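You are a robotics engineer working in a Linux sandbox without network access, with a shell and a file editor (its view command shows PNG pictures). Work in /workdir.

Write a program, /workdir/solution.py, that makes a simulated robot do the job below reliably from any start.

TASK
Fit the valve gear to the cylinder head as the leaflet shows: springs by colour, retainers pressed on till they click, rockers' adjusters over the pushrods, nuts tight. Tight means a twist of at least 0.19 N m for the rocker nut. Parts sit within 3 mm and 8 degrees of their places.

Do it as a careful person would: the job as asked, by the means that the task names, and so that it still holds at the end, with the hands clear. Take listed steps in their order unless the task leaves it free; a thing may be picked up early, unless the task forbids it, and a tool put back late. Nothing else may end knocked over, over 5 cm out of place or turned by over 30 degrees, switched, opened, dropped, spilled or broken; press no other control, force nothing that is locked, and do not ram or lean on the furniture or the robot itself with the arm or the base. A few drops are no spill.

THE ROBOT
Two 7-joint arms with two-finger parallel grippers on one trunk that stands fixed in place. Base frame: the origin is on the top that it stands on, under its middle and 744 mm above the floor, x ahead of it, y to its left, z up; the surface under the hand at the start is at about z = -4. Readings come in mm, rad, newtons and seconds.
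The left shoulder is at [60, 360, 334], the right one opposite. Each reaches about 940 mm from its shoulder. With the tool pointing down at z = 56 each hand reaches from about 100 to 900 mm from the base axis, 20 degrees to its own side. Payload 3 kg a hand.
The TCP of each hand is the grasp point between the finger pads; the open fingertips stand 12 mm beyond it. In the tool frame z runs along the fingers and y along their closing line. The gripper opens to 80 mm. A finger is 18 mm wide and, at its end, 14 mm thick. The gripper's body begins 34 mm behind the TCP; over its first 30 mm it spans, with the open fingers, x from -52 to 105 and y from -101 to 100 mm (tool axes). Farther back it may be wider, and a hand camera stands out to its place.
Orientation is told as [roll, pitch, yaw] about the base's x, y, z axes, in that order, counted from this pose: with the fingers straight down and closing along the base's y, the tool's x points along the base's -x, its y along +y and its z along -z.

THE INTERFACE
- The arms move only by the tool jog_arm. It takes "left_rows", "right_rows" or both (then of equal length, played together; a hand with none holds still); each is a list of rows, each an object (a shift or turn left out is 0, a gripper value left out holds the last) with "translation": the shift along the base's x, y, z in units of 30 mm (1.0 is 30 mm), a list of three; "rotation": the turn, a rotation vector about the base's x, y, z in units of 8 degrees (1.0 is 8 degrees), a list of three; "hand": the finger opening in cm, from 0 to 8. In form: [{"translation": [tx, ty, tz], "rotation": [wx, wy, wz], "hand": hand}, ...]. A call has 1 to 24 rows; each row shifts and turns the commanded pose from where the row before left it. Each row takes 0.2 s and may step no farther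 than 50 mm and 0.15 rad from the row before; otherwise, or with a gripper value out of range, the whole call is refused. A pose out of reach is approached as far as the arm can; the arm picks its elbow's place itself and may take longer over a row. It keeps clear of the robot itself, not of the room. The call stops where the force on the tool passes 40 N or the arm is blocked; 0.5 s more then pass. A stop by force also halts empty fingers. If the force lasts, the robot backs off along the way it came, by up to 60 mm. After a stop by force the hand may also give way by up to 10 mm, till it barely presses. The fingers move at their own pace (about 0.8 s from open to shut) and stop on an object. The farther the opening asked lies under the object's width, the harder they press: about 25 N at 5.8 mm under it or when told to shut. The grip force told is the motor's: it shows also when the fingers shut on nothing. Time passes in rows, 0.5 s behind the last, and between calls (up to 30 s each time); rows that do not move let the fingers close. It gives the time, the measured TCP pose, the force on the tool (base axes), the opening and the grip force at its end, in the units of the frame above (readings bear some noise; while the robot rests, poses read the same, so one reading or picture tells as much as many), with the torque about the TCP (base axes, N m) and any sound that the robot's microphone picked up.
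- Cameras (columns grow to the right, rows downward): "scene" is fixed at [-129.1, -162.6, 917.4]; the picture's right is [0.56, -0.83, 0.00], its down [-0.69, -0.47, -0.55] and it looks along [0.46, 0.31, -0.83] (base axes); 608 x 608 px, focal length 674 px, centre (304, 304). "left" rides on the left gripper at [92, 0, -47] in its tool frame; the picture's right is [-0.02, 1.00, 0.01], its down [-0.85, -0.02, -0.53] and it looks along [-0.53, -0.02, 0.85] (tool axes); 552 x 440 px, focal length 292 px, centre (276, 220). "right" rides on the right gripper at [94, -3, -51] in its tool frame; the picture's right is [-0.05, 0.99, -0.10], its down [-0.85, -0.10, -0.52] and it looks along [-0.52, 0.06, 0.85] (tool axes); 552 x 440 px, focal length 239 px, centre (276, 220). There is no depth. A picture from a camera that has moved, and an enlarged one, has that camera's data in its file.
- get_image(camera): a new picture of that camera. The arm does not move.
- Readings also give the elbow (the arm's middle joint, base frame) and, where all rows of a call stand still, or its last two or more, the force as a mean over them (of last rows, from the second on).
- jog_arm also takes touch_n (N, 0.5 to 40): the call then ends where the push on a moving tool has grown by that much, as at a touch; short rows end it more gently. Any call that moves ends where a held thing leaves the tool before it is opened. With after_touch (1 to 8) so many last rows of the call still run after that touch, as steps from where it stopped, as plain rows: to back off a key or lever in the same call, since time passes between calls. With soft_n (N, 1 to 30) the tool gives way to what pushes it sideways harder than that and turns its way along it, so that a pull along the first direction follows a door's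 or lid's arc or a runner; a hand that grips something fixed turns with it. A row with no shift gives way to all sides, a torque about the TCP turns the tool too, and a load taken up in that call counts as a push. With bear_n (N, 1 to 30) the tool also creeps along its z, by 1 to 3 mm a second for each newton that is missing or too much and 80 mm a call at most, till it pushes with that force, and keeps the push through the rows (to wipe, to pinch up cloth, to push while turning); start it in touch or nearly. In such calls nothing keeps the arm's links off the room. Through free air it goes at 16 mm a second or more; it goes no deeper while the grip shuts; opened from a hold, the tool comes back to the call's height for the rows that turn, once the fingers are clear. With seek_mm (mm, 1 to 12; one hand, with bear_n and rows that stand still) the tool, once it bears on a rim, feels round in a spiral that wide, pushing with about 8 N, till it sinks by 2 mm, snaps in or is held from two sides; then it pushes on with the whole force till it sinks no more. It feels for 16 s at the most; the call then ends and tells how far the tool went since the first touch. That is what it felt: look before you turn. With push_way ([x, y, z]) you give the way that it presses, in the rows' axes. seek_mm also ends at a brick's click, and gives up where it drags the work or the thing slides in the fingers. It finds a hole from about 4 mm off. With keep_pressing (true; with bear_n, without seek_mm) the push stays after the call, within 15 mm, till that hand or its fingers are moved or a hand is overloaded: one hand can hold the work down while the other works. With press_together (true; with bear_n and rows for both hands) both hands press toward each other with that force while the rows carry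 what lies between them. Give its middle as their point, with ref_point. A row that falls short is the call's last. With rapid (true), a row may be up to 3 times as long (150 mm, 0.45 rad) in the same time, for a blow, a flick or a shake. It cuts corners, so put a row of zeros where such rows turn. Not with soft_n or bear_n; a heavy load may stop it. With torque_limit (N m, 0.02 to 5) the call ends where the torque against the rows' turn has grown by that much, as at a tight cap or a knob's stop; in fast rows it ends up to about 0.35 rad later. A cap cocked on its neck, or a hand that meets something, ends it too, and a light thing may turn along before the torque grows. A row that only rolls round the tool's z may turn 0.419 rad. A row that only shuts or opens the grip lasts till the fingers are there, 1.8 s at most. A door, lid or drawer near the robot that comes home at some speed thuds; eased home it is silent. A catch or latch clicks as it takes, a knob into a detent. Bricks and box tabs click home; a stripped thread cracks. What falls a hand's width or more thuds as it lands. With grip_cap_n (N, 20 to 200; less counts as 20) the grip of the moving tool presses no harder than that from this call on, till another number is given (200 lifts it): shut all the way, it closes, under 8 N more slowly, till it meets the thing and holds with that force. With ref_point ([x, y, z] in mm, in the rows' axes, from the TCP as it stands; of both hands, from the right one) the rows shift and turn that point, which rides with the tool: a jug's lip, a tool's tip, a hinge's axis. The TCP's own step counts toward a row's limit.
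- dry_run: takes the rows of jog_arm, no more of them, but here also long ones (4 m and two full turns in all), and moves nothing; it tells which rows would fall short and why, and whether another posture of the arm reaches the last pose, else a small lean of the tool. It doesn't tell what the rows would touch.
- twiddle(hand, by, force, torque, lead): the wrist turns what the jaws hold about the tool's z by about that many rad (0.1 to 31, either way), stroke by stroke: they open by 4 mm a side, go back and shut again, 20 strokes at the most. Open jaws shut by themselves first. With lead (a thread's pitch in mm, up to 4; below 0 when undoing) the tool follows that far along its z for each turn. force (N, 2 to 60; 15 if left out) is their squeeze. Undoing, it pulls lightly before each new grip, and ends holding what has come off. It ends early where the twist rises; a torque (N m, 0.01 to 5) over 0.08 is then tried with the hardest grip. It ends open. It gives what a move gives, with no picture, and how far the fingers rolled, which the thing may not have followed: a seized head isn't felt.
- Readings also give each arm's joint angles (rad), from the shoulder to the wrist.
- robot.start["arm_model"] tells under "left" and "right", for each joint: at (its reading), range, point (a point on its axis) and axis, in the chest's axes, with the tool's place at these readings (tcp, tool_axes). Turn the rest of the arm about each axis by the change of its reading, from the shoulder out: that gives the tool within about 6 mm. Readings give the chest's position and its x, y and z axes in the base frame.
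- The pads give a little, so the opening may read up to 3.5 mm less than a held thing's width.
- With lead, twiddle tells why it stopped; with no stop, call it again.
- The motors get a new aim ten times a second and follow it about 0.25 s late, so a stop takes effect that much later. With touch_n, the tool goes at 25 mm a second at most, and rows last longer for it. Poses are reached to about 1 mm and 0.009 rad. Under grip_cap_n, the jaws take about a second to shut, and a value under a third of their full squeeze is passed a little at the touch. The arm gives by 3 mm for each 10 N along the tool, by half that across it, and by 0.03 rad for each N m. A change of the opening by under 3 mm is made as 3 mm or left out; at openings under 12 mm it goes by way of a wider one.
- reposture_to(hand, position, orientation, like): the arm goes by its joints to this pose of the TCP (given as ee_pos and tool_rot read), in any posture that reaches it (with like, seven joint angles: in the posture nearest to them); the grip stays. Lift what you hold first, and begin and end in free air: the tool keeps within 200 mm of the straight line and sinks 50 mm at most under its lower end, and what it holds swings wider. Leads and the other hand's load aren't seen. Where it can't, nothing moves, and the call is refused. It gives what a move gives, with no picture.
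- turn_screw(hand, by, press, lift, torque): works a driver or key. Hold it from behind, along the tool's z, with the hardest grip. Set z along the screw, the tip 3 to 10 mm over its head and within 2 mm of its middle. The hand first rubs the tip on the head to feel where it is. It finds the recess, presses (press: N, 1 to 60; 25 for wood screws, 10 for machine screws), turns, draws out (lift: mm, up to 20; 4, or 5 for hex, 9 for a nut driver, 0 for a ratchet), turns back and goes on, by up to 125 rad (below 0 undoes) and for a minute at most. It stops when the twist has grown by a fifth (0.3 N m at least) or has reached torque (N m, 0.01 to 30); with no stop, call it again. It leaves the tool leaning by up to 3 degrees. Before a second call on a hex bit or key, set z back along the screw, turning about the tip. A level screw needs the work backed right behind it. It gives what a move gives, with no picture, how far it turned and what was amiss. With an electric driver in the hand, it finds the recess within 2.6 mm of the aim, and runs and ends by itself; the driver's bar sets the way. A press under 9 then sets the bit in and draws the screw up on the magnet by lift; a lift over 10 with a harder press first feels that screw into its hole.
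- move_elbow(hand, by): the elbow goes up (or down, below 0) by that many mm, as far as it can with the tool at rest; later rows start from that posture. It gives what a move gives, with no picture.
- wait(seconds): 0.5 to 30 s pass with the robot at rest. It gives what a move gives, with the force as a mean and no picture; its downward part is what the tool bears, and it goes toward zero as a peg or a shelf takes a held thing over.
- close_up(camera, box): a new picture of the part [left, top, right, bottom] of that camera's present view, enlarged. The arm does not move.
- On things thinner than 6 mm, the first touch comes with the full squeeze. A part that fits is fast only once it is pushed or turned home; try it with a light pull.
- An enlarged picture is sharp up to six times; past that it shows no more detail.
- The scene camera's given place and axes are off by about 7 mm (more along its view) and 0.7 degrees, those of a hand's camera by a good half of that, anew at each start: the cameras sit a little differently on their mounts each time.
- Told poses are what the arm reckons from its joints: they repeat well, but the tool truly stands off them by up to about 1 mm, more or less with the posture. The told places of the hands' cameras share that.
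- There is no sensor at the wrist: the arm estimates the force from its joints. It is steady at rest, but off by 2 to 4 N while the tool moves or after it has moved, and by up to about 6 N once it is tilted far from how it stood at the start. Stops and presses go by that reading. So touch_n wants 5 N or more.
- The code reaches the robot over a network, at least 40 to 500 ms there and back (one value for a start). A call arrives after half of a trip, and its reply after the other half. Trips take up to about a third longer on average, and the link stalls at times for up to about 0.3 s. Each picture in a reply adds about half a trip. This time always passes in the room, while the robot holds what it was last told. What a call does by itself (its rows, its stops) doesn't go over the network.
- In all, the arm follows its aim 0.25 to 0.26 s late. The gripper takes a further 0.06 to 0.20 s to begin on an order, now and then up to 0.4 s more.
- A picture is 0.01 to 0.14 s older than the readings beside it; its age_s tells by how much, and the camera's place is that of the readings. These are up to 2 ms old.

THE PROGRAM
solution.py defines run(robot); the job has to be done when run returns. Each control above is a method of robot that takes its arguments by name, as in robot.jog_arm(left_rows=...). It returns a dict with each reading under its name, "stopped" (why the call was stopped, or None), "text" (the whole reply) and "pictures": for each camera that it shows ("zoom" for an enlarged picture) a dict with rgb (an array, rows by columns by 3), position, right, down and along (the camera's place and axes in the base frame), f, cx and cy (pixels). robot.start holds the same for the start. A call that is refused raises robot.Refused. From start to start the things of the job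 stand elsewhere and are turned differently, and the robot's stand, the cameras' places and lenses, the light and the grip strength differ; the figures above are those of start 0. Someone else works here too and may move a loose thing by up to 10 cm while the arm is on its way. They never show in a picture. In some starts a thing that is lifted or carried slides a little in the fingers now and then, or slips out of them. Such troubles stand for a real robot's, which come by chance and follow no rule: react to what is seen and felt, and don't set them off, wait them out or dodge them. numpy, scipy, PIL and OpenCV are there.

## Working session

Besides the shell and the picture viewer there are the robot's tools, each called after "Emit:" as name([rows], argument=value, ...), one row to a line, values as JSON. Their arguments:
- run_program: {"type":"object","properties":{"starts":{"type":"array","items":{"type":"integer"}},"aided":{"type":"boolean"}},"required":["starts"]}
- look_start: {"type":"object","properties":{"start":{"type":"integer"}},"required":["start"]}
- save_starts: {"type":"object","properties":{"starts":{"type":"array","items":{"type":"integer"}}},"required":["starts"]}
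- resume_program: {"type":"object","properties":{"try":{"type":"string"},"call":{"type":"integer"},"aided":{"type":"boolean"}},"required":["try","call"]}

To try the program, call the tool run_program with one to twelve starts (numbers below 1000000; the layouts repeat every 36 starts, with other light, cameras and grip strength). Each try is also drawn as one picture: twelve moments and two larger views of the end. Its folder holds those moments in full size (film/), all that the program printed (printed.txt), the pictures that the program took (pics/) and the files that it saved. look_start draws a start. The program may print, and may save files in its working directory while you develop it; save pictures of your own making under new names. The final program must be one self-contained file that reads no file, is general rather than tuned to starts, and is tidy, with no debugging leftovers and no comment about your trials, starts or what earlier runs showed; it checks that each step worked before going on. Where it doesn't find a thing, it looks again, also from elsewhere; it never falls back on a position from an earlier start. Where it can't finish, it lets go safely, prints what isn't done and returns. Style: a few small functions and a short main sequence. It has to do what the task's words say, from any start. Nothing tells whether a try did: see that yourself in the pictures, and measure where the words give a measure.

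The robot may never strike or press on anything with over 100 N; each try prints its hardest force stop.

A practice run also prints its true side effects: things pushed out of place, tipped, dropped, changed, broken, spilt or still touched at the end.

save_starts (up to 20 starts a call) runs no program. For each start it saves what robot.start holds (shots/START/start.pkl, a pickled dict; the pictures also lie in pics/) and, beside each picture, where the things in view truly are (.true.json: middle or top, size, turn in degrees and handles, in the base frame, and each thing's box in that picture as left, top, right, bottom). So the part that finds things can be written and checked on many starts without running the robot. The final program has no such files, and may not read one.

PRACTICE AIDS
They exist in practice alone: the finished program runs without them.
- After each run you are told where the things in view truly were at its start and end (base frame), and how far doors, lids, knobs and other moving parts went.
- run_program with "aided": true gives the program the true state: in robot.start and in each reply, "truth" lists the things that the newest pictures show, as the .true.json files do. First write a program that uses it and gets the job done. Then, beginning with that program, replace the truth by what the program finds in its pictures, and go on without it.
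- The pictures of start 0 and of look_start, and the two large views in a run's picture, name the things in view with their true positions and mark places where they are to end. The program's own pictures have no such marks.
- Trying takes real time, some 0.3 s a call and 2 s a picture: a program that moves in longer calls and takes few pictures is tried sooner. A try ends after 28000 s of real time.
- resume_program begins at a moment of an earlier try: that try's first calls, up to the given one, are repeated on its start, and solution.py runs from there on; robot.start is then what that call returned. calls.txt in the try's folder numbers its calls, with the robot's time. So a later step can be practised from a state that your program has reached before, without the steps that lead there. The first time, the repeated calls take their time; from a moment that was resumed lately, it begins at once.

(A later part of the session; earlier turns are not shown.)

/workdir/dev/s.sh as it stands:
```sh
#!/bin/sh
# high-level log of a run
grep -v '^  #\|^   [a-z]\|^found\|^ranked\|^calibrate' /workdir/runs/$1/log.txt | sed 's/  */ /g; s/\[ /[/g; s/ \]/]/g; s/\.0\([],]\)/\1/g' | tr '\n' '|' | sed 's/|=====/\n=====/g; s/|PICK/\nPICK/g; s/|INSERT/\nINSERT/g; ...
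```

```bash
cd /workdir && for s in 10 27 1 7 13; do echo "== $s"; sh dev/s.sh 027_start$s | grep -v "^INSERT\|^find_head" | sed 's/|recheck.*//; s/|spot[^|]*//' | cut -c1-190 | head -40; done
```

```text
== 10
===== rocker 1 call 61 t 93.8
PICK rocker 1 right [368.89 -161.21 16.94] lean 0.05 hand z [-0. 0.04 1.] gap 33 held [-0.01 0. -8.86] 0.0| TRUE ([369, -162, 20], -173, 0)
===== rocker 2 call 90 t 170.4
PICK rocker 2 right [292.9 -160.42 17.89] lean 0.03 hand z [-0. 0.02 1.] gap 33 held [0.01 -0. -8.86] 0.0| TRUE ([293, -161, 20], 8, 0)
===== rocker 3 call 117 t 208.9
PICK rocker 3 right [324.06 -303.18 8.52] lean 0.15 hand z [0.04 -0.14 0.99] gap 33 held [-0.01 0. -8.86] 0.0| TRUE ([324, -305, 11], 16, 9)
===== rocker 4 call 145 t 252.7
PICK rocker 4 right [150.38 -3.68 10.09] lean 1.53 hand z [0.11 0.32 0.94] gap 79 held [13. 0. -15.8] 1.23| TRUE ([152, -2, 10], 148, 87)
PRINT rocker 4: the grip missed| TRUE ([153, -1, 10], 133, 90)
PICK rocker 4 right [152.82 -1.07 6.17] lean 1.53 hand z [0.13 0.3 0.95] gap 79 held [13. 0. -15.76] 1.22| TRUE ([153, -1, 10], 133, 90)
PRINT rocker 4: the grip missed| TRUE ([154, 0, 10], 151, 87)
PICK rocker 4 right [153.38 0.23 7.06] lean 1.5 hand z [0.12 0.31 0.94] gap 79 held [13. 0. -15.63] 1.2| TRUE ([154, 0, 10], 151, 87)
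PRINT rocker 4: the grip missed| TRUE ([155, 2, 10], 157, 86)
PICK rocker 4 left [423.05 522.52 13.1] lean 1.48 hand z [-0.06 -0.08 0.99] gap 37 held [-14. 0. -5.6] 1.48| TRUE ([260, 167, 110], -88, 0)
PRINT rocker 4: the part was not where it had been seen| TRUE ([260, 167, 110], -88, 0)
PICK rocker 4 left [557.76 -129.93 12.36] lean 0.84 hand z [-0.44 -0.47 0.76] gap 37 held [-11. 0. -17.26] 1.54| TRUE ([264, 59, 110], -88, 0)
PRINT rocker 4: the part was not where it had been seen| TRUE ([264, 59, 110], -88, 0)|head [262.71 85.91 57.1] -1.5383 0.61|stock ['red spring', 'blue spring', 'blue spring', 'red spring'] 
PICK rocker 4 right [153.56 0.53 10.14] lean 1.51 hand z [0.09 0.34 0.94] gap 79 held [13. 0. -15.66] 1.21| TRUE ([155, 2, 10], 157, 86)
PRINT rocker 4: the grip missed| TRUE ([156, 4, 11], 161, 84)
PICK rocker 4 left [155.95 5.77 8.18] lean 1.25 hand z [-0.27 -0.15 0.95] gap 38 held [-14. -0.28 -8.82] 1.55| TRUE ([156, 4, 11], 161, 84)
PRINT rocker 4: the fingers met something
PICK rocker 4 right [154.74 2.24 10.59] lean 1.46 hand z [0.09 0.34 0.94] gap 83 held [13. 0. -15.42] 1.16| TRUE ([156, 4, 11], 160, 84)
PRINT rocker 4: the grip missed| TRUE ([156, 7, 11], 160, 84)
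PICK rocker 4 left [155.48 6.64 8.17] lean 1.47 hand z [-0.48 -0.25 0.84] gap 37 held [1. 0. -18.44] 2.02| TRUE ([156, 7, 11], 160, 84)
SET DOWN rocker 4 [390. -212.08 22.23] 1.19| TRUE ([393, -212, 199], -177, 68)| TRUE ([398, -212, 19], -25, 90)| TRUE ([398, -212, 19], -25, 90)|rests [394.96 -212.28 18.04] 1.54 0.8
PICK rocker 4 left [394.96 -212.28 18.04] lean 1.54 hand z [-0. -0. 1.] gap 83 held [0. 0. -17.91] 1.54| TRUE ([398, -212, 19], -25, 90)
PRINT rocker 4: the grip missed| TRUE ([397, -212, 19], -179, 90)
PICK rocker 4 right [394.99 -211.56 19.27] lean 1.57 hand z [0.15 -0.01 0.99] gap 37 held [-14. -0. -5.6] 1.42| TRUE ([397, -212, 19], -179, 90)
SET DOWN rocker 4 [389.84 -212. 31.05] 0.57| TRUE ([390, -215, 222], 91, 33)| TRUE ([390, -229, 19], -179, 90)| TRUE ([390, -229, 19], -179, 90)|rests [389.32 -225.5 18.31] 1.54 0.78
PICK rocker 4 right [389.32 -225.5 18.31] lean 1.54 hand z [-0.03 0. 1.] gap 83 held [0. 0. -17.91] 1.53| TRUE ([390, -229, 19], -179, 90)
PRINT rocker 4: the grip missed| TRUE ([384, -228, 19], -179, 90)
PICK rocker 4 right [384.33 -224.88 18.09] lean 1.56 hand z [-0.02 -0.15 0.99] gap 37 held [-14. -0. -5.6] 1.41| TRUE ([384, -228, 19], -179, 90)
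SET DOWN rocker 4 [389.84 -212. 31.86] 0.57| TRUE ([390, -213, 223], 90, 33)
PRINT rocker 4: stopped in row 3 (right hand): the held thing left the tool; the commanded pose is now the measured one|head [262.59 85.95 56.88] -1.538 0.61|stock ['red spring', 'blue sprin
PICK rocker 4 right [393.28 -369.18 8.63] lean 2.69 hand z [0.03 0.15 0.99] gap 37 held [1. -0. -16.91] 2.84| TRUE ([393, -371, 8], -97, 153)
SET DOWN rocker 4 [366.01 -235.99 22.58] 2.53| TRUE ([365, -235, 193], 120, 154)| TRUE ([361, -231, 16], 124, 173)| TRUE ([361, -231, 16], 124, 173)|rests [361.6 -230.91 19.] 3.02 0.53
PICK rocker 4 right [361.6 -230.91 19.] lean 3.02 hand z [0.08 -0.31 0.95] gap 37 held [-1. 0. -16.94] 2.83| TRUE ([361, -231, 16], 124, 173)
PRINT Stopped, as rocker 4 could not be fitted. Not done: spring 4, retainer 1, retainer 2, retainer 3, retainer 4, pushrod 1, pushrod 2, pushrod 3, pushrod 4, rocker 1, rocker 2, rocker 3, 
SET DOWN rocker 1 [365.9 -212. 22.14] 1.98| TRUE ([366, -215, 200], 90, 114)| TRUE ([365, -210, 19], 139, 90)| TRUE ([365, -210, 19], 139, 90)|rests [365.16 -206.59 20.14] 1.61 0.77|cpu 215.
== 27
===== rocker 1 call 60 t 111.5
PICK rocker 1 right [513.33 -376.57 11.59] lean 0.35 hand z [0.29 0.05 0.96] gap 34 held [-0.13 0. -8.77] 0.05| TRUE ([514, -376, 14], 100, 20)
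===== rocker 2 call 90 t 205.9
PICK rocker 2 right [419.57 -148.38 15.8] lean 0.06 hand z [0.3 -0.05 0.95] gap 90 held [-14. 0. -12.79] 0.32| TRUE ([419, -148, 19], 160, 0)
PRINT rocker 2: the grip missed| TRUE ([418, -147, 19], 159, 0)
PICK rocker 2 left [420.08 -147.63 14.17] lean 0.02 hand z [0.27 -0.11 0.96] gap 90 held [-14. -0. -12.75] 0.32| TRUE ([418, -147, 19], 159, 0)
PRINT rocker 2: the part was lost from sight
PICK rocker 2 left [419.18 -147.79 16.91] lean 0.1 hand z [0.01 0.01 1.] gap 90 held [15. 0. -9.36] 0.1| TRUE ([436, -65, 19], 151, 0)
PRINT rocker 2: the part was not where it had been seen| TRUE ([436, -65, 19], 151, 0)
PICK rocker 2 left [435.65 -65.13 15.5] lean 0.02 hand z [0. 0. 1.] gap 34 held [0.04 0. -8.77] 0.01| TRUE ([436, -65, 19], 151, 0)
===== rocker 3 call 149 t 325.9
PICK rocker 3 right [210.89 -375.4 8.42] lean 1.53 hand z [0.38 -0.54 0.75] gap 90 held [10. -0. -16.63] 0.83| TRUE ([212, -377, 9], -144, 88)
PRINT rocker 3: the grip missed
PRINT rocker 3: no free way was found
PRINT rocker 3: no free way was found
PRINT rocker 3: no free way was found
PRINT rocker 3: no free way was found
PRINT rocker 3: no free way was found
PRINT rocker 3: no free way was found
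PRINT rocker 3: no free way was found
PRINT rocker 3: no free way was found
PRINT rocker 3: no free way was found
PRINT rocker 3: no free way was found
PRINT rocker 3: no free way was found
PRINT rocker 3: no free way was found
PRINT rocker 3: no free way was found
PRINT rocker 3: no free way was found
PRINT rocker 3: no free way was found
PRINT Stopped, as rocker 3 could not be fitted. Not done: spring 3, spring 4, retainer 1, retainer 2, retainer 3, retainer 4, pushrod 1, pushrod 2, pushrod 3, pushrod 4, rocker 1, rocker 2, 
== 1
===== rocker 1 call 61 t 102.1
PICK rocker 1 right [305.45 -121.81 12.35] lean 0.05 hand z [0.01 0.04 1.] gap 33 held [0.01 -0. -8.92] 0.0| TRUE ([305, -121, 16], 159, 0)
===== rocker 2 call 90 t 181.9
PICK rocker 2 right [175.28 110.14 1.44] lean 0.05 hand z [0. -0.04 1.] gap 79 held [16. 0. -5.6] 0.02| TRUE ([175, 109, 5], 3, 0)
PRINT rocker 2: the grip missed| TRUE ([176, 110, 5], 2, 0)
PICK rocker 2 left [176.64 110.84 0.04] lean 0.05 hand z [0. -0.04 1.] gap 79 held [16. 0. -5.6] 0.02| TRUE ([176, 110, 5], 2, 0)
PRINT rocker 2: the grip missed| TRUE ([176, 110, 5], 1, 0)
PICK rocker 2 left [178.63 111.47 -0.9] lean 0.09 hand z [-0.52 -0.11 0.85] gap 91 held [-10.28 1.22 -16.57] 0.55| TRUE ([176, 110, 5], 1, 0)
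PRINT rocker 2: the grip missed| TRUE ([178, 109, 5], 0, 0)
PICK rocker 2 left [406.93 149.88 14.07] lean 0.02 hand z [0.29 -0.04 0.96] gap 87 held [-14.17 -0.11 -11.51] 0.3| TRUE ([406, 149, 16], -4, 0)
PRINT rocker 2: the part was lost from sight
PICK rocker 2 right [177.57 109.6 -0.33] lean 0.07 hand z [-0.52 -0.05 0.85] gap 91 held [-10.47 0.87 -16.25] 0.55| TRUE ([178, 109, 5], 0, 0)
PRINT rocker 2: the grip missed| TRUE ([182, 110, 5], 2, 0)
PICK rocker 2 right [407.03 150.19 14.18] lean 0.04 hand z [0.29 -0.04 0.96] gap 87 held [-14.26 -0.09 -11.24] 0.33| TRUE ([420, 86, 16], -5, 0)
PRINT rocker 2: the part was not where it had been seen
PICK rocker 2 right [182.88 110.66 2.45] lean 0.04 hand z [-0. 0.01 1.] gap 81 held [16. 0. -5.6] 0.04| TRUE ([182, 110, 5], 2, 0)
PRINT rocker 2: the grip missed| TRUE ([183, 110, 5], 1, 0)
PICK rocker 2 left [183.54 110.71 1.91] lean 0.06 hand z [0. -0.05 1.] gap 81 held [16. -0. -5.6] 0.03| TRUE ([183, 110, 5], 1, 0)
PRINT rocker 2: the grip missed| TRUE ([184, 110, 5], 0, 0)
PRINT rocker 2: no free way was found
PICK rocker 2 left [186.66 111.46 -1.71] lean 0.06 hand z [-0.52 -0.05 0.85] gap 91 held [-10.62 0.66 -16.] 0.54| TRUE ([184, 110, 5], 0, 0)
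PRINT rocker 2: the grip missed| TRUE ([185, 111, 5], 0, 0)|head [297.31 131.3 50.9] -1.6087 0.71|stock ['red spring', 'blue spring', 'blue spring', 'red spring'] 
PICK rocker 2 right [184.18 112.82 0.34] lean 0.08 hand z [-0.52 -0.02 0.85] gap 87 held [-11.11 0.36 -15.21] 0.62| TRUE ([185, 111, 5], 0, 0)
PRINT rocker 2: the grip missed| TRUE ([185, 110, 5], -1, 0)
PICK rocker 2 left [169.31 -192.97 6.42] lean 0.56 hand z [0. 0. 1.] gap 39 held [-0.14 -0. -8.92] 0.05| TRUE ([168, -193, 9], -38, 33)
===== rocker 3 call 302 t 598.6
PICK rocker 3 left [185.38 111.02 2.35] lean 0.02 hand z [0. 0.01 1.] gap 79 held [16. 0. -5.6] 0.01| TRUE ([185, 110, 5], -1, 0)
PRINT rocker 3: the grip missed| TRUE ([185, 110, 5], -1, 0)
PRINT rocker 3: no free way was found
PRINT rocker 3: no free way was found
PRINT rocker 3: no free way was found
PRINT rocker 3: no free way was found
PRINT rocker 3: no free way was found
PRINT rocker 3: no free way was found
PRINT rocker 3: no free way was found
PRINT rocker 3: no free way was found
PRINT rocker 3: no free way was found
PRINT rocker 3: no free way was found
PRINT rocker 3: no free way was found
PRINT rocker 3: no free way was found
== 7
===== rocker 1 call 61 t 99.7
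PICK rocker 1 left [376.85 -101.34 15.33] lean 0.04 hand z [-0.03 -0. 1.] gap 31 held [0.01 0. -9.22] 0.0| TRUE ([377, -101, 20], -88, 0)
===== rocker 2 call 87 t 169.3
PICK rocker 2 left [200.1 67.45 4.18] lean 0.03 hand z [0. 0.02 1.] gap 25 held [0. 0. -9.22] 0.0| TRUE ([200, 67, 8], -1, 0)
PRINT rocker 2: the fingers met something
PICK rocker 2 right [200.94 68.91 4.39] lean 0.01 hand z [-0. -0. 1.] gap 34 held [-16. 0. -5.6] 0.01| TRUE ([200, 67, 8], -1, 0)
SET DOWN rocker 2 [438.21 -86. 17.85] 0.0| TRUE ([439, -87, 191], -90, 1)| TRUE ([438, -86, 20], -90, 0)| TRUE ([438, -86, 20], -90, 0)|rests [438.59 -86.09 15.84] 0.02 0.76
PICK rocker 2 right [438.59 -86.09 15.84] lean 0.02 hand z [-0.02 0. 1.] gap 31 held [-0. 0. -9.22] 0.0| TRUE ([438, -86, 20], -90, 0)
===== rocker 3 call 150 t 280.2
PICK rocker 3 right [214.41 -85.72 8.01] lean 0.49 hand z [0.21 0.22 0.95] gap 34 held [16. 0. -5.6] 0.18| TRUE ([214, -86, 12], 22, 48)
PRINT rocker 3: the part lies otherwise than planned
PICK rocker 3 left [212.02 -86.93 8.86] lean 0.92 hand z [-0.29 -0.09 0.95] gap 36 held [-13.88 -0.28 -9.22] 1.22| TRUE ([214, -86, 12], 22, 48)
SET DOWN rocker 3 [437.75 -85.85 27.08] 0.41| TRUE ([439, -85, 191], 61, 20)| TRUE ([442, -81, 20], 59, 0)| TRUE ([442, -81, 20], 59, 0)|rests [441.77 -82.21 19.3] 0.01 0.76
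PICK rocker 3 left [441.77 -82.21 19.3] lean 0.01 hand z [0. 0. 1.] gap 31 held [0.01 -0. -9.22] 0.0| TRUE ([442, -81, 20], 59, 0)
===== rocker 4 call 211 t 392.4
PRINT rocker 4: no free way was found
PRINT rocker 4: no free way was found
PRINT rocker 4: no free way was found
PRINT rocker 4: no free way was found
PRINT rocker 4: no free way was found
PRINT rocker 4: no free way was found
PRINT rocker 4: no free way was found
PRINT rocker 4: no free way was found
PRINT rocker 4: no free way was found
PRINT rocker 4: no free way was found
PRINT rocker 4: no free way was found
PRINT rocker 4: no free way was found
PRINT rocker 4: no free way was found
PRINT rocker 4: no free way was found
PRINT rocker 4: no free way was found
PRINT rocker 4: no free way was found
PRINT Stopped, as rocker 4 could not be fitted. Not done: spring 4, retainer 1, retainer 2, retainer 3, retainer 4, pushrod 1, pushrod 2, pushrod 3, pushrod 4, rocker 1, rocker 2, rocker 3, 
== 13
===== rocker 1 call 61 t 99.4
PICK rocker 1 right [436.67 -198.84 14.16] lean 0.09 hand z [-0.03 0.04 1.] gap 33 held [0. 0. -8.98] 0.0| TRUE ([436, -199, 16], -139, 0)
PRINT rocker 1: no free way was found
SET DOWN rocker 1 [365.85 -32.26 13.49] 0.0| TRUE ([366, -32, 195], -120, 0)| TRUE ([366, -32, 16], -120, 0)| TRUE ([366, -32, 16], -120, 0)|rests [365.82 -31.65 13.81] 0.0 0.9
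PICK rocker 1 right [365.82 -31.65 13.81] lean 0.0 hand z [0. 0. 1.] gap 32 held [-0.01 0. -8.98] 0.0| TRUE ([366, -32, 16], -120, 0)
PRINT rocker 1: no free way was found
SET DOWN rocker 1 [365.91 -32. 13.49] 0.0| TRUE ([366, -32, 195], -180, 0)| TRUE ([367, -32, 16], 180, 0)| TRUE ([367, -32, 16], 180, 0)|rests [366.27 -32.59 14.44] 0.01 0.87
PICK rocker 1 right [349.27 -213.08 14.23] lean 0.06 hand z [-0.02 -0.04 1.] gap 33 held [-0.01 0. -8.98] 0.0| TRUE ([348, -214, 16], -28, 0)
===== rocker 2 call 138 t 253.5
PICK rocker 2 right [366.27 -32.59 14.44] lean 0.01 hand z [0. 0. 1.] gap 32 held [-0.02 0. -8.97] 0.01| TRUE ([366, -32, 16], 180, 0)
===== rocker 3 call 165 t 290.6
PICK rocker 3 right [464.2 -89.43 4.24] lean 0.16 hand z [-0.29 0.04 0.96] gap 32 held [1.33 0. -8.66] 0.46| TRUE ([464, -90, 6], 81, 10)
SET DOWN rocker 3 [413.92 -134. 13.49] 0.0| TRUE ([414, -133, 197], 0, 1)| TRUE ([414, -134, 16], -1, 0)| TRUE ([414, -134, 16], -1, 0)|rests [413.39 -134.14 15.27] 0.02 0.81
PICK rocker 3 right [413.39 -134.14 15.27] lean 0.02 hand z [0. 0.01 1.] gap 33 held [-0.01 0. -8.98] 0.0| TRUE ([414, -134, 16], -1, 0)
===== rocker 4 call 215 t 366.9|head [252.82 142.93 50.71] -1.3438 0.65|stock ['red spring', 'blue spring', 'blue spring', 'red spring'] 
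PRINT rocker 4: no free way was found|head [252.64 143.09 51.05] -1.3437 0.63|stock ['red spring', 'blue spring', 'blue spring', 'red spring'] 
PRINT rocker 4: no free way was found|head [252.65 142.83 50.6] -1.344 0.66|stock ['red spring', 'blue spring', 'blue spring', 'red spring'] 
PRINT rocker 4: no free way was found|head [252.76 142.81 50.92] -1.344 0.65|stock ['red spring', 'blue spring', 'blue spring', 'red spring'] 
PRINT rocker 4: no free way was found|head [252.72 143.06 51.02] -1.3438 0.63|stock ['red spring', 'blue spring', 'blue spring', 'red spring'] 
PRINT rocker 4: no free way was found|head [252.61 142.92 50.53] -1.344 0.67|stock ['red spring', 'blue spring', 'blue spring', 'red spring'] 
PRINT rocker 4: no free way was found|head [252.65 143.05 50.78] -1.3438 0.65|stock ['red spring', 'blue spring', 'blue spring', 'red spring'] 
PRINT rocker 4: no free way was found|head [252.83 143.1 51.22] -1.343 0.61|stock ['red spring', 'blue spring', 'blue spring', 'red spring'] 
PRINT rocker 4: no free way was found|head [252.62 142.93 50.69] -1.3439 0.66|stock ['red spring', 'blue spring', 'blue spring', 'red spring'] 
PRINT rocker 4: no free way was found|head [252.61 143.05 50.83] -1.3436 0.65|stock ['red spring', 'blue spring', 'blue spring', 'red spring'] 
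PRINT rocker 4: no free way was found|head [252.68 142.97 51.06] -1.3433 0.62|stock ['red spring', 'blue spring', 'blue spring', 'red spring'] 
PRINT rocker 4: no free way was found|head [252.5 142.93 50.48] -1.3441 0.67|stock ['red spring', 'blue spring', 'blue spring', 'red spring'] 
PRINT rocker 4: no free way was found|head [252.48 142.86 50.51] -1.3439 0.66|stock ['red spring', 'blue spring', 'blue spring', 'red spring'] 
PRINT rocker 4: no free way was found|head [252.7 142.86 51.25] -1.3436 0.61|stock ['red spring', 'blue spring', 'blue spring', 'red spring'] 
PRINT rocker 4: no free way was found|head [252.63 142.96 50.51] -1.3436 0.65|stock ['red spring', 'blue spring', 'blue spring', 'red spring'] 
PRINT rocker 4: no free way was found|head [252.7 142.94 50.56] -1.344 0.65|stock ['red spring', 'blue spring', 'blue spring', 'red spring'] 
PRINT rocker 4: no free way was found
PRINT Stopped, as rocker 4 could not be fitted. Not done: spring 4, retainer 1, retainer 2, retainer 3, retainer 4, pushrod 1, pushrod 2, pushrod 3, pushrod 4, rocker 1, rocker 2, rocker 3, 
```

```bash
cd /workdir && cat dev/g1.py; cat dev/wrap.py; ls runs/027_start7; grep -A22 "^stock" runs/027_start7/log.txt | grep rocker;  grep -A22 "^stock" runs/027_start13/log.txt | grep rocker | head -8
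```

```text
from p4 import *
log=lambda *a:None
Arm.can_follow=lambda s,p:True
Bench.use=lambda s,a:setattr(s,'active',a)
import heapq
def sim(b):
    for step,st in itertools.product(STEPS,range(4)):
        seat=Seat(b.colours[st] if step=='spring' else step,step,st)
        for it in range(5):
            t0=time.time(); C=[]; globals()['log']=sys.modules['p4'].log=lambda *a:C.append(a[1])
            try:
                arm,goal,gap,grip=plan_pick(b,seat); p=grip.part; b.loose.remove(p); arm.held=grip.held; arm.reply=dict(arm.reply,**{arm.side+'_finger_gap':gap-10})
                s=f'{seat} {arm.side[0]} {p.place.round()} lean {p.lean:.2f} tilt {np.arccos(min(1,goal[2,2])):.2f} gap {gap:.0f} held {grip.held.place.round(1)} {grip.held.lean:.2f}'
                hand=REGRIP+min(fitting_cost(b,o,seat) for o in b.arms)
                if is_ready(arm.held) and fitting_cost(b,arm,seat,arm.held)<hand:
                    g=plan_drop(b,fitting_hands(b,arm,seat,arm.held)); b.record(b.fitted+[seat])
                    if C[0]>7 or C[1]>8 or '-v' in sys.argv: print(s,'FIT yaw',round(yaw_of(inv(b.head)@g),2),np.array(C),round(time.time()-t0,1))
                    break
                g=plan_drop(b,resting_hands(b,arm,seat)); q=Part(p.kind,g@arm.held.pose); up=frame(q.place)@squared(q,UP); up=shifted(z=b.board-apply(up,b.shapes[p.kind].corners)[:,2].min())@up
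                b.loose.append(Part(p.kind,up,.7)); print(s,'REST',q.place.round(),round(q.lean,2),np.array(C),round(time.time()-t0,1))
            except Trouble as e: print(seat,'TROUBLE',e,C,[(p.place,p.lean) for p in b.loose if p.kind==seat.kind]); break
if __name__=='__main__':
  for f in sys.argv[1:]:
    if f=='-v': continue
    b,V,T=bench_for(f,0); d=pickle.load(open(f'runs/{f}/stock.pkl','rb')); vars(b).update(d); b.loose=[Part(*p) for p in d['loose']]; b.active=b.arms[0]
    print('==',f,b.head[:3,3],round(yaw_of(b.head),2),len(b.obstacles())); sim(b)


# ======== dev recorder (not part of the final program)
import pickle as _pk, time as _tm, traceback as _tb, builtins as _bi
_real_run = run
_LOG = None
def log(*a):
    if _LOG: _bi.print(*a, file=_LOG, flush=True)
class _Rec:
    def __init__(s, robot):
        s._r = robot; s.start = robot.start; s.Refused = robot.Refused; s.n = 0
        s.f = open('replies.pkl', 'wb'); s.save('start', {}, robot.start)
    def save(s, name, k, o):
        d = dict(o); d['pictures'] = {c: {a: b for a, b in p.items() if a != 'rgb'} for c, p in (o.get('pictures') or {}).items()}
        _pk.dump((s.n, name, k, d), s.f); s.f.flush()
    def __getattr__(s, name):
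        def call(**k):
            try:
                o = getattr(s._r, name)(**k)
            except s._r.Refused as e:
                s.n += 1; s.save(name, k, {'refused': str(e)}); log(f'  #{s.n} {name} REFUSED {e}'); raise
            s.n += 1; s.save(name, k, o)
            h = k.get('hand') or k.get('camera') or ('left' if 'left_rows' in k else 'right')
            extra = [l[:150] for l in o['text'].split('\n') if not l.startswith(('left_', 'right_', 'chest', 'time_s', 'left joints', 'right joints'))]
            kk = {a: b for a, b in k.items() if not a.endswith('_rows') and a not in ('hand', 'camera')}
            if h + '_ee_pos' in o and name != 'get_image':
                log(f"  #{s.n} {name[:3]} {h[0]} t={o['time_s']} {kk or ''} {o[h+'_ee_pos']} {o[h+'_tool_rot']} F{o[h+'_wrist_force']} Tz{o[h+'_torque'][2]} g{o[h+'_finger_gap']}/{o[h+'_grasp_force']}", *extra)
            else:
                log(f'  #{s.n} {name} {h[0]}', *(extra if name == 'dry_run' else []))
            if h + '_ee_pos' in o: s.last = o
            if name == 'get_image' and o.get('truth') and _KIND and h != 'scene' and s.last[h + '_finger_gap'] > 3:
                T = [t for t in o['truth'] if _NAMES.get(t['name']) == _KIND[-1]]
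                T = sorted(T, key=lambda t: norm(np.subtract(t['centre'], s.last[h + '_ee_pos'])[:2]))[:1]
                log('     TRUE', *[(t['centre'], t['yaw'], t['tilt']) for t in T])
            return o
        return call
def run(robot):
    global _LOG
    _LOG = open('log.txt', 'w'); np.set_printoptions(precision=2, suppress=True, linewidth=200)
    globals()['print'] = lambda *a: (log('PRINT', *a), _bi.print(*a))
    try:
        _real_run(_Rec(robot))
    except Exception:
        log(_tb.format_exc()); _bi.print('CRASH', _tb.format_exc().split('\n')[-2])
    log('cpu', _tm.process_time())

_KIND = []
_NAMES = {'red valve spring':'red spring','blue valve spring':'blue spring','spring retainer':'retainer','rocker nut':'nut','pushrod':'pushrod','rocker arm':'rocker'}
_fill, _prepare = fill, prepare
def fill(b, seat):
    if any((f.step, f.station) == (seat.step, seat.station) for f in b.fitted): return
    if '_ONLY' in globals() and not _ONLY(b, seat): return
    _KIND.append(seat.kind); n = b.arms[0].robot.n
    log('=====', seat, 'call', n, 't', b.active.reply['time_s'])
    d = {k: getattr(b, k) for k in ('head', 'scale', 'leaflet', 'cloths', 'rack', 'mat', 'colours', 'counted')}
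    d.update(loose=[(p.kind, p.pose, p.merit) for p in b.loose], fitted=[(f.kind, f.step, f.station) for f in b.fitted], active=b.arms.index(b.active), call=n, **{a.side: (a.mount, a.gain) for a in b.arms})
    _pk.dump(d, open(f'state_{seat.step}{seat.station + 1}.pkl', 'wb'))
    if len(_KIND) == 1: _pk.dump(d, open('cal.pkl', 'wb'))
    _fill(b, seat)
def prepare(b):
    if '_STATE' not in globals(): return _prepare(b)
    import base64, zlib
    d = _pk.loads(zlib.decompress(base64.b64decode(_STATE))); vars(b).update(d)
    b.loose = [Part(*p) for p in d['loose']]; b.active = b.arms[d['active']]; b.shapes = part_shapes(b.scale); b.record([Seat(*f) for f in d['fitted']])
    for a in b.arms: a.mount, a.gain = d[a.side]
cal.pkl
calls.txt
film
film.png
log.txt
pics
printed.txt
replies.pkl
solution.py
state_rocker1.pkl
state_rocker2.pkl
state_rocker3.pkl
state_rocker4.pkl
   rocker [ 376.85 -101.34   15.33] lean 0.04 merit 0.74 
   rocker [200.1   67.45   4.18] lean 0.03 merit 0.71 
   rocker [471.06 158.04  17.47] lean 0.13 merit 0.68 
   rocker [214.41 -85.72   8.01] lean 0.49 merit 0.55 
===== rocker 1 call 61 t 99.7
   rocker [ 436.67 -198.84   14.16] lean 0.09 merit 0.79 
   rocker [ 349.27 -213.08   14.23] lean 0.06 merit 0.77 
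   rocker [464.2  -89.43   4.24] lean 0.16 merit 0.69 
===== rocker 1 call 61 t 99.4
PRINT rocker 4: no free way was found
PRINT rocker 4: no free way was found
PRINT rocker 4: no free way was found
PRINT rocker 4: no free way was found
```

```bash
cd /workdir && cat src/a_geometry.py src/c_view.py src/d_find.py
```

```text
"""Fits the valve gear to the cylinder head: springs, retainers, pushrods, rockers and nuts.

Models of the head and the parts are fitted to the edges in the hand cameras' pictures. A part that
lies badly, or that the other arm has to fit, is first stood up on a free spot of the mat.
"""
import contextlib
import copy
import heapq
import itertools

import cv2
import numpy as np
from numpy.linalg import inv, norm
from scipy import ndimage
from scipy.spatial import ConvexHull, cKDTree
from scipy.spatial.transform import Rotation

# ---------------------------------------------------------------- geometry

UP = np.array([0.0, 0.0, 1.0])


def frame(place=(0, 0, 0), turn=(0, 0, 0), scale=1.0):
    """A 4 x 4 pose from a place and a rotation vector."""
    pose = np.eye(4)
    pose[:3, :3] = cv2.Rodrigues(np.array(turn, float))[0] * scale
    pose[:3, 3] = place
    return pose


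def turned(x=0.0, y=0.0, z=0.0):
    return frame(turn=(x, y, z))


def shifted(x=0.0, y=0.0, z=0.0):
    return frame((x, y, z))


def apply(pose, points):
    return np.asarray(points, float) @ pose[:3, :3].T + pose[:3, 3]


def unit(vector):
    return vector / norm(vector)


def distance(a, b):
    return norm(a[:3, 3] - b[:3, 3])


def turn_between(a, b):
    return Rotation.from_matrix(b[:3, :3] @ a[:3, :3].T).as_rotvec()


def yaw_of(pose):
    return np.arctan2(pose[1, 0] - pose[0, 1], pose[0, 0] + pose[1, 1])


def blend(a, b, share):
    pose = frame(turn=share * turn_between(a, b)) @ a
    pose[:3, 3] = a[:3, 3] + share * (b[:3, 3] - a[:3, 3])
    return pose


def paced(poses, step):
    """Even steps along a chain of poses, none longer than step or than a row may turn."""
    lengths = [max(distance(a, b) / step, norm(turn_between(a, b)) / 0.13, 1e-6) for a, b in zip(poses, poses[1:])]
    marks = np.r_[0, np.cumsum(lengths)]
    shares = np.interp(np.linspace(0, marks[-1], int(marks[-1]) + 2)[1:-1], marks, np.arange(len(poses)))
    return [blend(poses[int(s)], poses[int(s) + 1], s % 1) for s in shares] + [poses[-1]]


def box(x0, x1, y0, y1, z0, z1):
    return np.array(list(itertools.product((x0, x1), (y0, y1), (z0, z1))), float)


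def lathe(x, y, *profile, sides=20):
    """The corners of an upright turned solid, from (radius, height) pairs."""
    a = np.arange(sides) * 2 * np.pi / sides
    return np.vstack([np.c_[x + 1.01 * r * np.sin(a), y + 1.01 * r * np.cos(a), z + 0 * a] for r, z in profile])


def drum(x, y, radius, z0, z1, sides=20):
    return lathe(x, y, (radius, z0), (radius, z1), sides=sides)


class Shape:
    """A union of convex solids, with points strung along their edges."""

    def __init__(self, solids, spacing, floor=-np.inf):
        self.solids, self.corners, self.planes, rows = solids, np.vstack(solids), [], []
        for corners in solids:
            hull = ConvexHull(corners)
            normals = hull.equations[:, :3]
            self.planes.append(np.unique(hull.equations.round(5), axis=0))
            for i, k in np.ndindex(hull.neighbors.shape):
                j = hull.neighbors[i, k]
                if i < j and normals[i] @ normals[j] < 0.9999:
                    a, b = corners[np.delete(hull.simplices[i], k)]
                    count = int(norm(b - a) / spacing + 0.7)
                    rows += [(a + (n + 0.5) / count * (b - a), (b - a) / norm(b - a), normals[i], normals[j])
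                             for n in range(count)]
        self.points, self.tangents, self.left, self.right = np.array(
            [row for row in rows if row[0][2] > floor]).transpose(1, 0, 2)
        self.sharp = (self.left * self.right).sum(1) < 0.8
        self.middles = np.array([solid.mean(0) for solid in solids])
        self.radii = np.array([norm(solid - solid.mean(0), axis=1).max() for solid in solids])

    def hides(self, eye, points):
        """Which of the points the shape hides from the eye."""
        hidden = np.zeros(len(points), bool)
        rays, middles = points - eye, self.middles - eye
        lengths = norm(rays, axis=1)
        end = 1 - 0.6 / lengths
        aside = (middles ** 2).sum(1) - (middles @ rays.T / lengths).max(1, initial=0) ** 2
        for planes in itertools.compress(self.planes, aside < self.radii ** 2):
            slope = planes[:, :3] @ rays.T + 1e-9
            cut = -(planes[:, :3] @ eye + planes[:, 3])[:, None] / slope
            enter, leave = np.where(slope < 0, cut, 0).max(0), np.where(slope > 0, cut, 2).min(0)
            hidden |= (enter < leave - 1e-4) & (enter < end)
        return hidden

    def edges(self, eye):
        """The indices of the points on the creases and outlines that the eye sees."""
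        rays = eye - self.points
        a, b = (rays * self.left).sum(1) > 0, (rays * self.right).sum(1) > 0
        index = np.flatnonzero((a != b) | (self.sharp & a & b))
        return index[~self.hides(eye, self.points[index])]


# ---------------------------------------------------------------- pictures

def hand_pose(reading, side):
    """The TCP's pose with z up the gripper, y along the closing line and the camera at -x."""
    pose = frame(reading[side + "_ee_pos"])
    pose[:3, :3] = Rotation.from_euler("xyz", reading[side + "_tool_rot"]).as_matrix()
    return pose


def finger_solids(gap):
    g = gap / 2
    return [solid * (1, s, 1) for s in (-1, 1) for solid in (
        box(-10.5, 10.5, g - 1, g + 15.5, -13.5, 8),
        np.vstack([box(-11, 11, g + 7, g + 16, 6, 7), box(-12, 12, g + 9, g + 26, 24, 35)]))]


class View:
    """A hand camera's picture, with the shapes that stand in its way."""

    def __init__(self, picture, hand, gap):
        self.rgb = cv2.GaussianBlur(picture["rgb"].astype(np.float32), (0, 0), 0.7)
        self.focal, self.centre = picture["f"], np.array([picture["cx"], picture["cy"]]) - 0.5
        self.pose = frame(picture["position"])
        self.pose[:3, :3] = Rotation.from_matrix(np.c_[picture["right"], picture["down"], picture["along"]]).as_matrix()
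        self.hand, self.screens = hand, [(Shape(finger_solids(gap), 30), hand)]
        self.unhanded = self.clear()

    def but(self, **changes):
        view = copy.copy(self)
        vars(view).update(changes)
        return view

    def project(self, points):
        return self.centre + self.focal * points[..., :2] / np.maximum(points[..., 2:], 1)

    def pixels(self, points):
        return self.project(apply(inv(self.pose), points))

    def on_level(self, pixels, z):
        rays = np.c_[(np.reshape(pixels, (-1, 2)) - self.centre) / self.focal, np.ones(len(pixels))] @ self.pose[:3, :3].T
        return self.pose[:3, 3] + rays * (z - self.pose[2, 3]) / np.minimum(rays[:, 2:], -0.05)

    def colours(self, pixels):
        grid = np.atleast_2d(pixels[..., 0]).astype(np.float32), np.atleast_2d(pixels[..., 1]).astype(np.float32)
        return cv2.remap(self.rgb, *grid, cv2.INTER_LINEAR, borderMode=cv2.BORDER_REPLICATE).reshape(*pixels.shape[:-1], 3)

    def shows(self, points):
        pixels = self.pixels(points)
        seen = (pixels > 2).all(1) & (pixels < np.array(self.rgb.shape[1::-1]) - 3).all(1)
        for shape, pose in self.screens:
            seen[seen] = ~shape.hides(apply(inv(pose), self.pose[:3, 3]), apply(inv(pose), points[seen]))
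        return seen

    def clear(self):
        """A mask of the pixels that none of the screens covers."""
        mask = np.ones(self.rgb.shape[:2], np.uint8)
        for shape, pose in self.screens:
            for solid in shape.solids:
                cv2.fillConvexPoly(mask, cv2.convexHull(np.int32(self.pixels(apply(pose, solid)).round())), 0)
        return mask

    def outline(self, shape, pose):
        """The shape's edge points in sight and their directions, in its own frame."""
        index = shape.edges(apply(inv(pose), self.pose[:3, 3]))
        index = index[self.shows(apply(pose, shape.points[index]))]
        return shape.points[index], shape.tangents[index]

    def match(self, points, tangents, relative, reach):
        """The picture's nearest edges across an outline: their pixels, normals and strengths."""
        pixels = self.project(apply(relative, points))
        along = self.project(apply(relative, points + 0.1 * tangents)) - pixels
        along /= norm(along, axis=1, keepdims=True) + 1e-9
        normal = along[:, ::-1] * (1, -1)
        step = max(0.5, reach / 12)
        offsets = np.arange(-reach - 2 * step, reach + 2.01 * step, step)
        lines = pixels[:, None] + offsets[:, None] * normal[:, None]
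        profile = sum(self.colours(lines + k * along[:, None]) for k in (-1.5, 0, 1.5)) / 3
        slope = norm(profile[:, 2:] - profile[:, :-2], axis=2) / (2 * step) / (profile.mean((1, 2)) + 25)[:, None]
        a, m, b = slope[:, :-2], slope[:, 1:-1], slope[:, 2:]
        merit = ((m >= a) & (m > b)) * m / (m + 0.1) * np.exp(-(offsets[2:-2] / reach) ** 2)
        k = np.arange(len(pixels)), merit.argmax(1)
        shift = offsets[2 + k[1]] + step * np.clip(0.5 * (b[k] - a[k]) / (2 * m[k] - a[k] - b[k] + 1e-9), -1, 1)
        return pixels + shift[:, None] * normal, normal, (merit[k] > 0) * m[k] ** 2 / (m[k] ** 2 + 0.06 ** 2)


def adjust(sightings, spread, reaches):
    """Robust least squares for the x that lays each (shape, view, place), at place(x), on the view's edges."""
    spread = np.array(spread, float)
    x, support = np.zeros(len(spread)), 0.0
    for n, reach in enumerate(reaches):
        if n % 3 == 0:
            outlines = [(view, place, *view.outline(shape, place(x * spread))) for shape, view, place in sightings]
        rows, strengths = [], []
        for view, place, points, tangents in outlines:
            if len(points) > 8:
                poses = inv(view.pose) @ [place((x + dx) * spread) for dx in np.r_[[0 * x], 1e-3 * np.eye(len(x))]]
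                target, normal, strength = view.match(points, tangents, poses[0], reach)
                rows.append([((view.project(apply(pose, points)) - target) * normal).sum(1) for pose in poses])
                strengths.append(strength)
        if not rows:
            return x * spread, 0.0
        rows, strength = np.hstack(rows), np.concatenate(strengths)
        error, slopes, step = rows[0], (rows[1:] - rows[0]).T / 1e-3, 0 * x
        for _ in range(5):
            weight = strength / (1 + ((error + slopes @ step) / max(0.5, reach / 4)) ** 2) / reach ** 2
            step = -np.linalg.solve(slopes.T @ (slopes * weight[:, None]) + np.eye(len(x)), slopes.T @ (weight * error) + x)
        x += step
        support = np.mean(strength * np.exp(-(error + slopes @ step) ** 2))
    return x * spread, support


def fit(shape, pose, views, spread, reaches):
    """The pose, moved and turned about its own axes, that suits the views best, and its share of true edges."""
    def place(x):
        return pose @ frame(x[:3], x[3:])

    best, support = adjust([(shape, view, place) for view in views], spread, reaches)
    return place(best), support


# ---------------------------------------------------------------- finding loose parts

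class Part:
    def __init__(self, kind, pose, merit=0.0, views=()):
        self.kind, self.pose, self.merit, self.views = kind, pose, merit, list(views)

    @property
    def place(self):
        return self.pose[:3, 3]

    @property
    def lean(self):
        """How far the part is from standing the way it is fitted."""
        up = self.pose[2, 2] if self.kind in ("rocker", "nut") else abs(self.pose[2, 2])
        return np.arccos(np.clip(up, -1, 1))


def likeness(rgb, kind):
    """From 0 to 1: how well colours suit a kind of thing."""
    r, g, b = np.moveaxis(np.log((rgb + 10) / 150), -1, 0)
    mean, spread = np.float32(TINTS[kind])
    misfit = (((np.stack([r - g, g - b, (r + g + b) / 3], -1) - mean) / spread) ** 2).sum(-1)
    return 1 / (1 + (misfit / 4) ** 2)


def peaks(score, count, floor=0.0):
    rows, cols = np.nonzero((score >= cv2.dilate(score, np.ones((9, 9)))) & (score > floor))
    return np.c_[cols, rows][np.argsort(-score[rows, cols])[:count]]


def spots(image, size):
    return cv2.GaussianBlur(image, (0, 0), size) - cv2.GaussianBlur(image, (0, 0), 2 * size)


def silhouette(view, shape, pose, margin=0):
    """A mask of the shape as the view has it, and the pixel of the mask's corner."""
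    corners = [view.pixels(apply(pose, solid)) for solid in shape.solids]
    low, high = (np.clip(f(np.vstack(corners), axis=0), -200, 800).astype(int) for f in (np.min, np.max))
    mask = np.zeros((high - low + 2 * margin + 2)[::-1], np.uint8)
    for pixels in corners:
        cv2.fillConvexPoly(mask, cv2.convexHull(np.int32((pixels - low + margin) * 8)), 1, shift=3)
    return mask, low - margin


def attitudes(kind):
    """The ways in which a loose part can lie."""
    lying = turned(x=np.pi / 2)
    if kind == "rocker":
        return [turned(z=a) @ turned(y=roll) for a in np.arange(16) * np.pi / 16 for roll in (0, np.pi / 2)]
    return [np.eye(4)] + [turned(z=a) @ lying for a in np.arange(16) * np.pi / (8 if kind == "nut" else 16)]


def covering_poses(view, like, shape, poses):
    """Each pose shifted to where the shape best covers a patch of colour, and the contrast there."""
    padded = cv2.copyMakeBorder(like, 300, 500, 300, 400, cv2.BORDER_CONSTANT, value=0.3)
    for pose in poses:
        slack = int(10 * view.focal / distance(view.pose, pose))
        mask, corner = silhouette(view, shape, pose, 5)
        rim = cv2.dilate(mask, np.ones((9, 9))) - mask
        (left, top), (rows, cols) = corner + 300 - slack, np.add(mask.shape, 2 * slack)
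        score = cv2.matchTemplate(padded[top:top + rows, left:left + cols],
                                  np.float32(mask / max(mask.sum(), 1) - rim / max(rim.sum(), 1)), cv2.TM_CCORR)
        _, best, _, at = cv2.minMaxLoc(score)
        place = view.on_level([view.pixels(pose[:3, 3]) + at - slack], pose[2, 3])[0]
        yield best, frame(place - pose[:3, 3]) @ pose


def part_guesses(view, kind, shape, ground):
    """Rough poses of parts of one kind, each with its contrast."""
    like = likeness(view.rgb, kind)
    size = view.focal / (view.pose[2, 3] - ground)
    patches = spots(like * view.clear(), 5 * size)
    resting = [(attitude, ground - apply(attitude, shape.corners)[:, 2].min()) for attitude in attitudes(kind)]
    for seed in peaks(patches, 25, 0.08):
        if in_work_area(view.on_level([seed], ground + 20)[0]):
            poses = [frame(view.on_level([seed], z)[0]) @ attitude for attitude, z in resting]
            first, *others = covering_poses(view, like, shape, poses)
            yield from (found for found in (first, max(others, key=lambda f: f[0])) if found[0] > 0.33)
            if kind == "pushrod":
                half = shape.corners[:, 2].max()
                yield 3 * patches[seed[1], seed[0]], frame(view.on_level([seed], ground + 7 + 2 * half)[0] - half * UP)


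def in_work_area(place):
    return 30 < place[0] < 700 and abs(place[1]) < 740


def colour_share(kind, points, views):
    """How much of what the views show at these points has the kind's colour."""
    shares = [likeness(view.colours(view.pixels(points)), kind)[view.shows(points)] for view in views]
    return np.concatenate(shares + [[0.0]]).mean()


def contrast(kind, shape, pose, view):
    """How much more the part's silhouette has its colour than the rim round it."""
    mask, corner = silhouette(view, shape, pose, 6)
    rim = cv2.dilate(mask, np.ones((11, 11))) - cv2.dilate(mask, np.ones((3, 3)))
    shares = []
    for area in (mask, rim):
        pixels = np.argwhere(area)[::3, ::-1] + corner
        pixels = pixels[(pixels >= 0).all(1) & (pixels < view.rgb.shape[1::-1]).all(1)]
        pixels = pixels[view.unhanded[pixels[:, 1], pixels[:, 0]] > 0]
        shares.append(likeness(view.rgb[pixels[:, 1], pixels[:, 0]], kind).sum() / (len(pixels) + 1))
    return shares[0] - shares[1]


def fit_part(kind, shapes, pose, views, sway=0.12):
    """The part near a pose, with a merit from its edges and its colour."""
    shape, sway = (shapes["rod top"], 0) if kind == "pushrod" and pose[2, 2] > 0.95 else (shapes[kind], sway)
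    views = sorted(views, key=lambda view: distance(view.pose, pose))
    views = list(itertools.islice((view for view in views if view.shows(apply(pose, shape.points[::9])).mean() > 0.3), 4))
    if not views:
        return Part(kind, pose)
    reaches = np.geomspace(max(4, 5 * views[0].focal / distance(views[0].pose, pose)), 1.7, 6)
    pose, support = fit(shape, pose, views, [3, 3, 3, sway, sway, 0.1 * (kind == "rocker")], reaches)
    merit = support * np.clip(0.4 + 1.3 * np.mean([contrast(kind, shape, pose, view) for view in views]), 0, 1)
    if kind == "rocker":
        locknut = shape.solids[4] * (0.7, 1, 1)
        merit += 0.3 * np.subtract(*[colour_share("nut", apply(pose, locknut * (1, end, 1)), views) for end in (1, -1)])
    return Part(kind, pose, merit, views)


def lookalikes(kind):
    """Rounds of turns after which a part looks much the same."""
    if kind == "rocker":
        rolls = [turned(z=end) @ turned(y=roll) for end in (0, np.pi) for roll in np.arange(8) * np.pi / 4]
        return [rolls, [turned(x=pitch) for pitch in (-0.25, 0, 0.25)], rolls[:8]]
    leans = [turned(0.7 * np.cos(a), 0.7 * np.sin(a)) for a in np.arange(6) * np.pi / 3]
    return [[]] if kind == "pushrod" else [leans, [turned(x=np.pi)]]


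def settle(part, shapes, views):
    """The best of the poses that the part might be mistaken for."""
    def best(poses):
        return max([part] + [fit_part(part.kind, shapes, pose, views) for pose in poses], key=lambda rival: rival.merit)

    if part.kind not in ("rocker", "pushrod"):
        part = best(frame(part.place + z * UP) for z in (-10, -4, 2))
    for turns in lookalikes(part.kind):
        part = best(part.pose @ turn for turn in turns)
        part = best(shifted(z=z) @ part.pose for z in (-5, 5))
    if part.kind != "rocker" and part.lean < 0.17:
        part = fit_part(part.kind, shapes, frame(part.place), views, sway=0)
    return part


def head_guesses(view):
    """Poses of the head from rows of four evenly spaced bores or labels."""
    level = 52
    r, g, b = np.log(view.rgb + 25).transpose(2, 0, 1)
    size = 4 * view.focal / (view.pose[2, 3] - level)
    for score, y in ((-spots(r + g + b, size), SPAN), (spots(r + b - 2 * g, size) + abs(spots(r - b, size)), LABEL_Y)):
        points = view.on_level(peaks(score, 40), level)
            scale = norm(b - a) / np.ptp(STATIONS)
            if 0.85 < scale < 1.15 and all(norm(points - a - t * (b - a), axis=1).min() < 4 for t in (1 / 3, 2 / 3)):
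                yield frame((a + b) / 2, np.arctan2(*(b - a)[1::-1]) * UP, scale) @ shifted(y=-y)


def calibrate(shape, poses, views, spread, reaches):
    """Fits a camera's mount along with a shape's place, yaw and size. Gives support, mount and the first pose."""
    def placed(pose, x):
        return pose @ frame(x[6:9], x[9] * UP, 1 + x[10])

    def sighting(pose, view):
        return shape, view, lambda x: view.pose @ inv(view.pose @ frame(x[:3], x[3:6])) @ placed(pose, x)

    best, support = adjust([sighting(pose, view) for pose, view in zip(poses, views)], spread, reaches)
    return support, frame(best[:3], best[3:6]), placed(poses[0], best)


def large_patches(view, kind):
    patch = cv2.morphologyEx(np.uint8(likeness(view.rgb, kind) > 0.4) * view.clear(), cv2.MORPH_CLOSE, np.ones((7, 7)))
    mask = np.zeros_like(patch)
    for line in cv2.findContours(patch, cv2.RETR_EXTERNAL, cv2.CHAIN_APPROX_SIMPLE)[0]:
        if cv2.contourArea(line) > 1500:
            cv2.fillPoly(mask, [cv2.convexHull(line) if kind == "paper" else line], 1)
    return mask


def bulk(views, kind, table, height):
    """Points on the outside of what the views' large patches of one colour may be, sloping away from the robot."""
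    axes = np.arange(150, 720, 10), np.arange(-780, 780, 10), table + np.arange(10, height, 10)
    grid = np.stack(np.meshgrid(*axes, indexing="ij"), -1)
    votes = np.zeros((2, *grid.shape[:3]))
    for view in views:
        pixels = np.float32(view.pixels(grid)).reshape(len(grid), -1, 2)
        mask, clear = large_patches(view, kind), cv2.erode(view.clear(), np.ones((21, 21)), borderValue=0)
        votes += [cv2.remap(m * clear, pixels, None, cv2.INTER_NEAREST).reshape(grid.shape[:3]) for m in (mask, 1 - mask)]
    full = np.logical_and.accumulate(votes[1] <= 0.3 * votes[0], axis=2)
    foot = cv2.morphologyEx(np.uint8(full[..., 0] & (votes[0, ..., 0] > 0)), cv2.MORPH_OPEN, np.ones((3, 3)))
    full &= grid[..., 2] - table < 19 * (np.cumsum(foot, 0) * foot)[..., None]
    return grid[full & ~ndimage.binary_erosion(full)]
```

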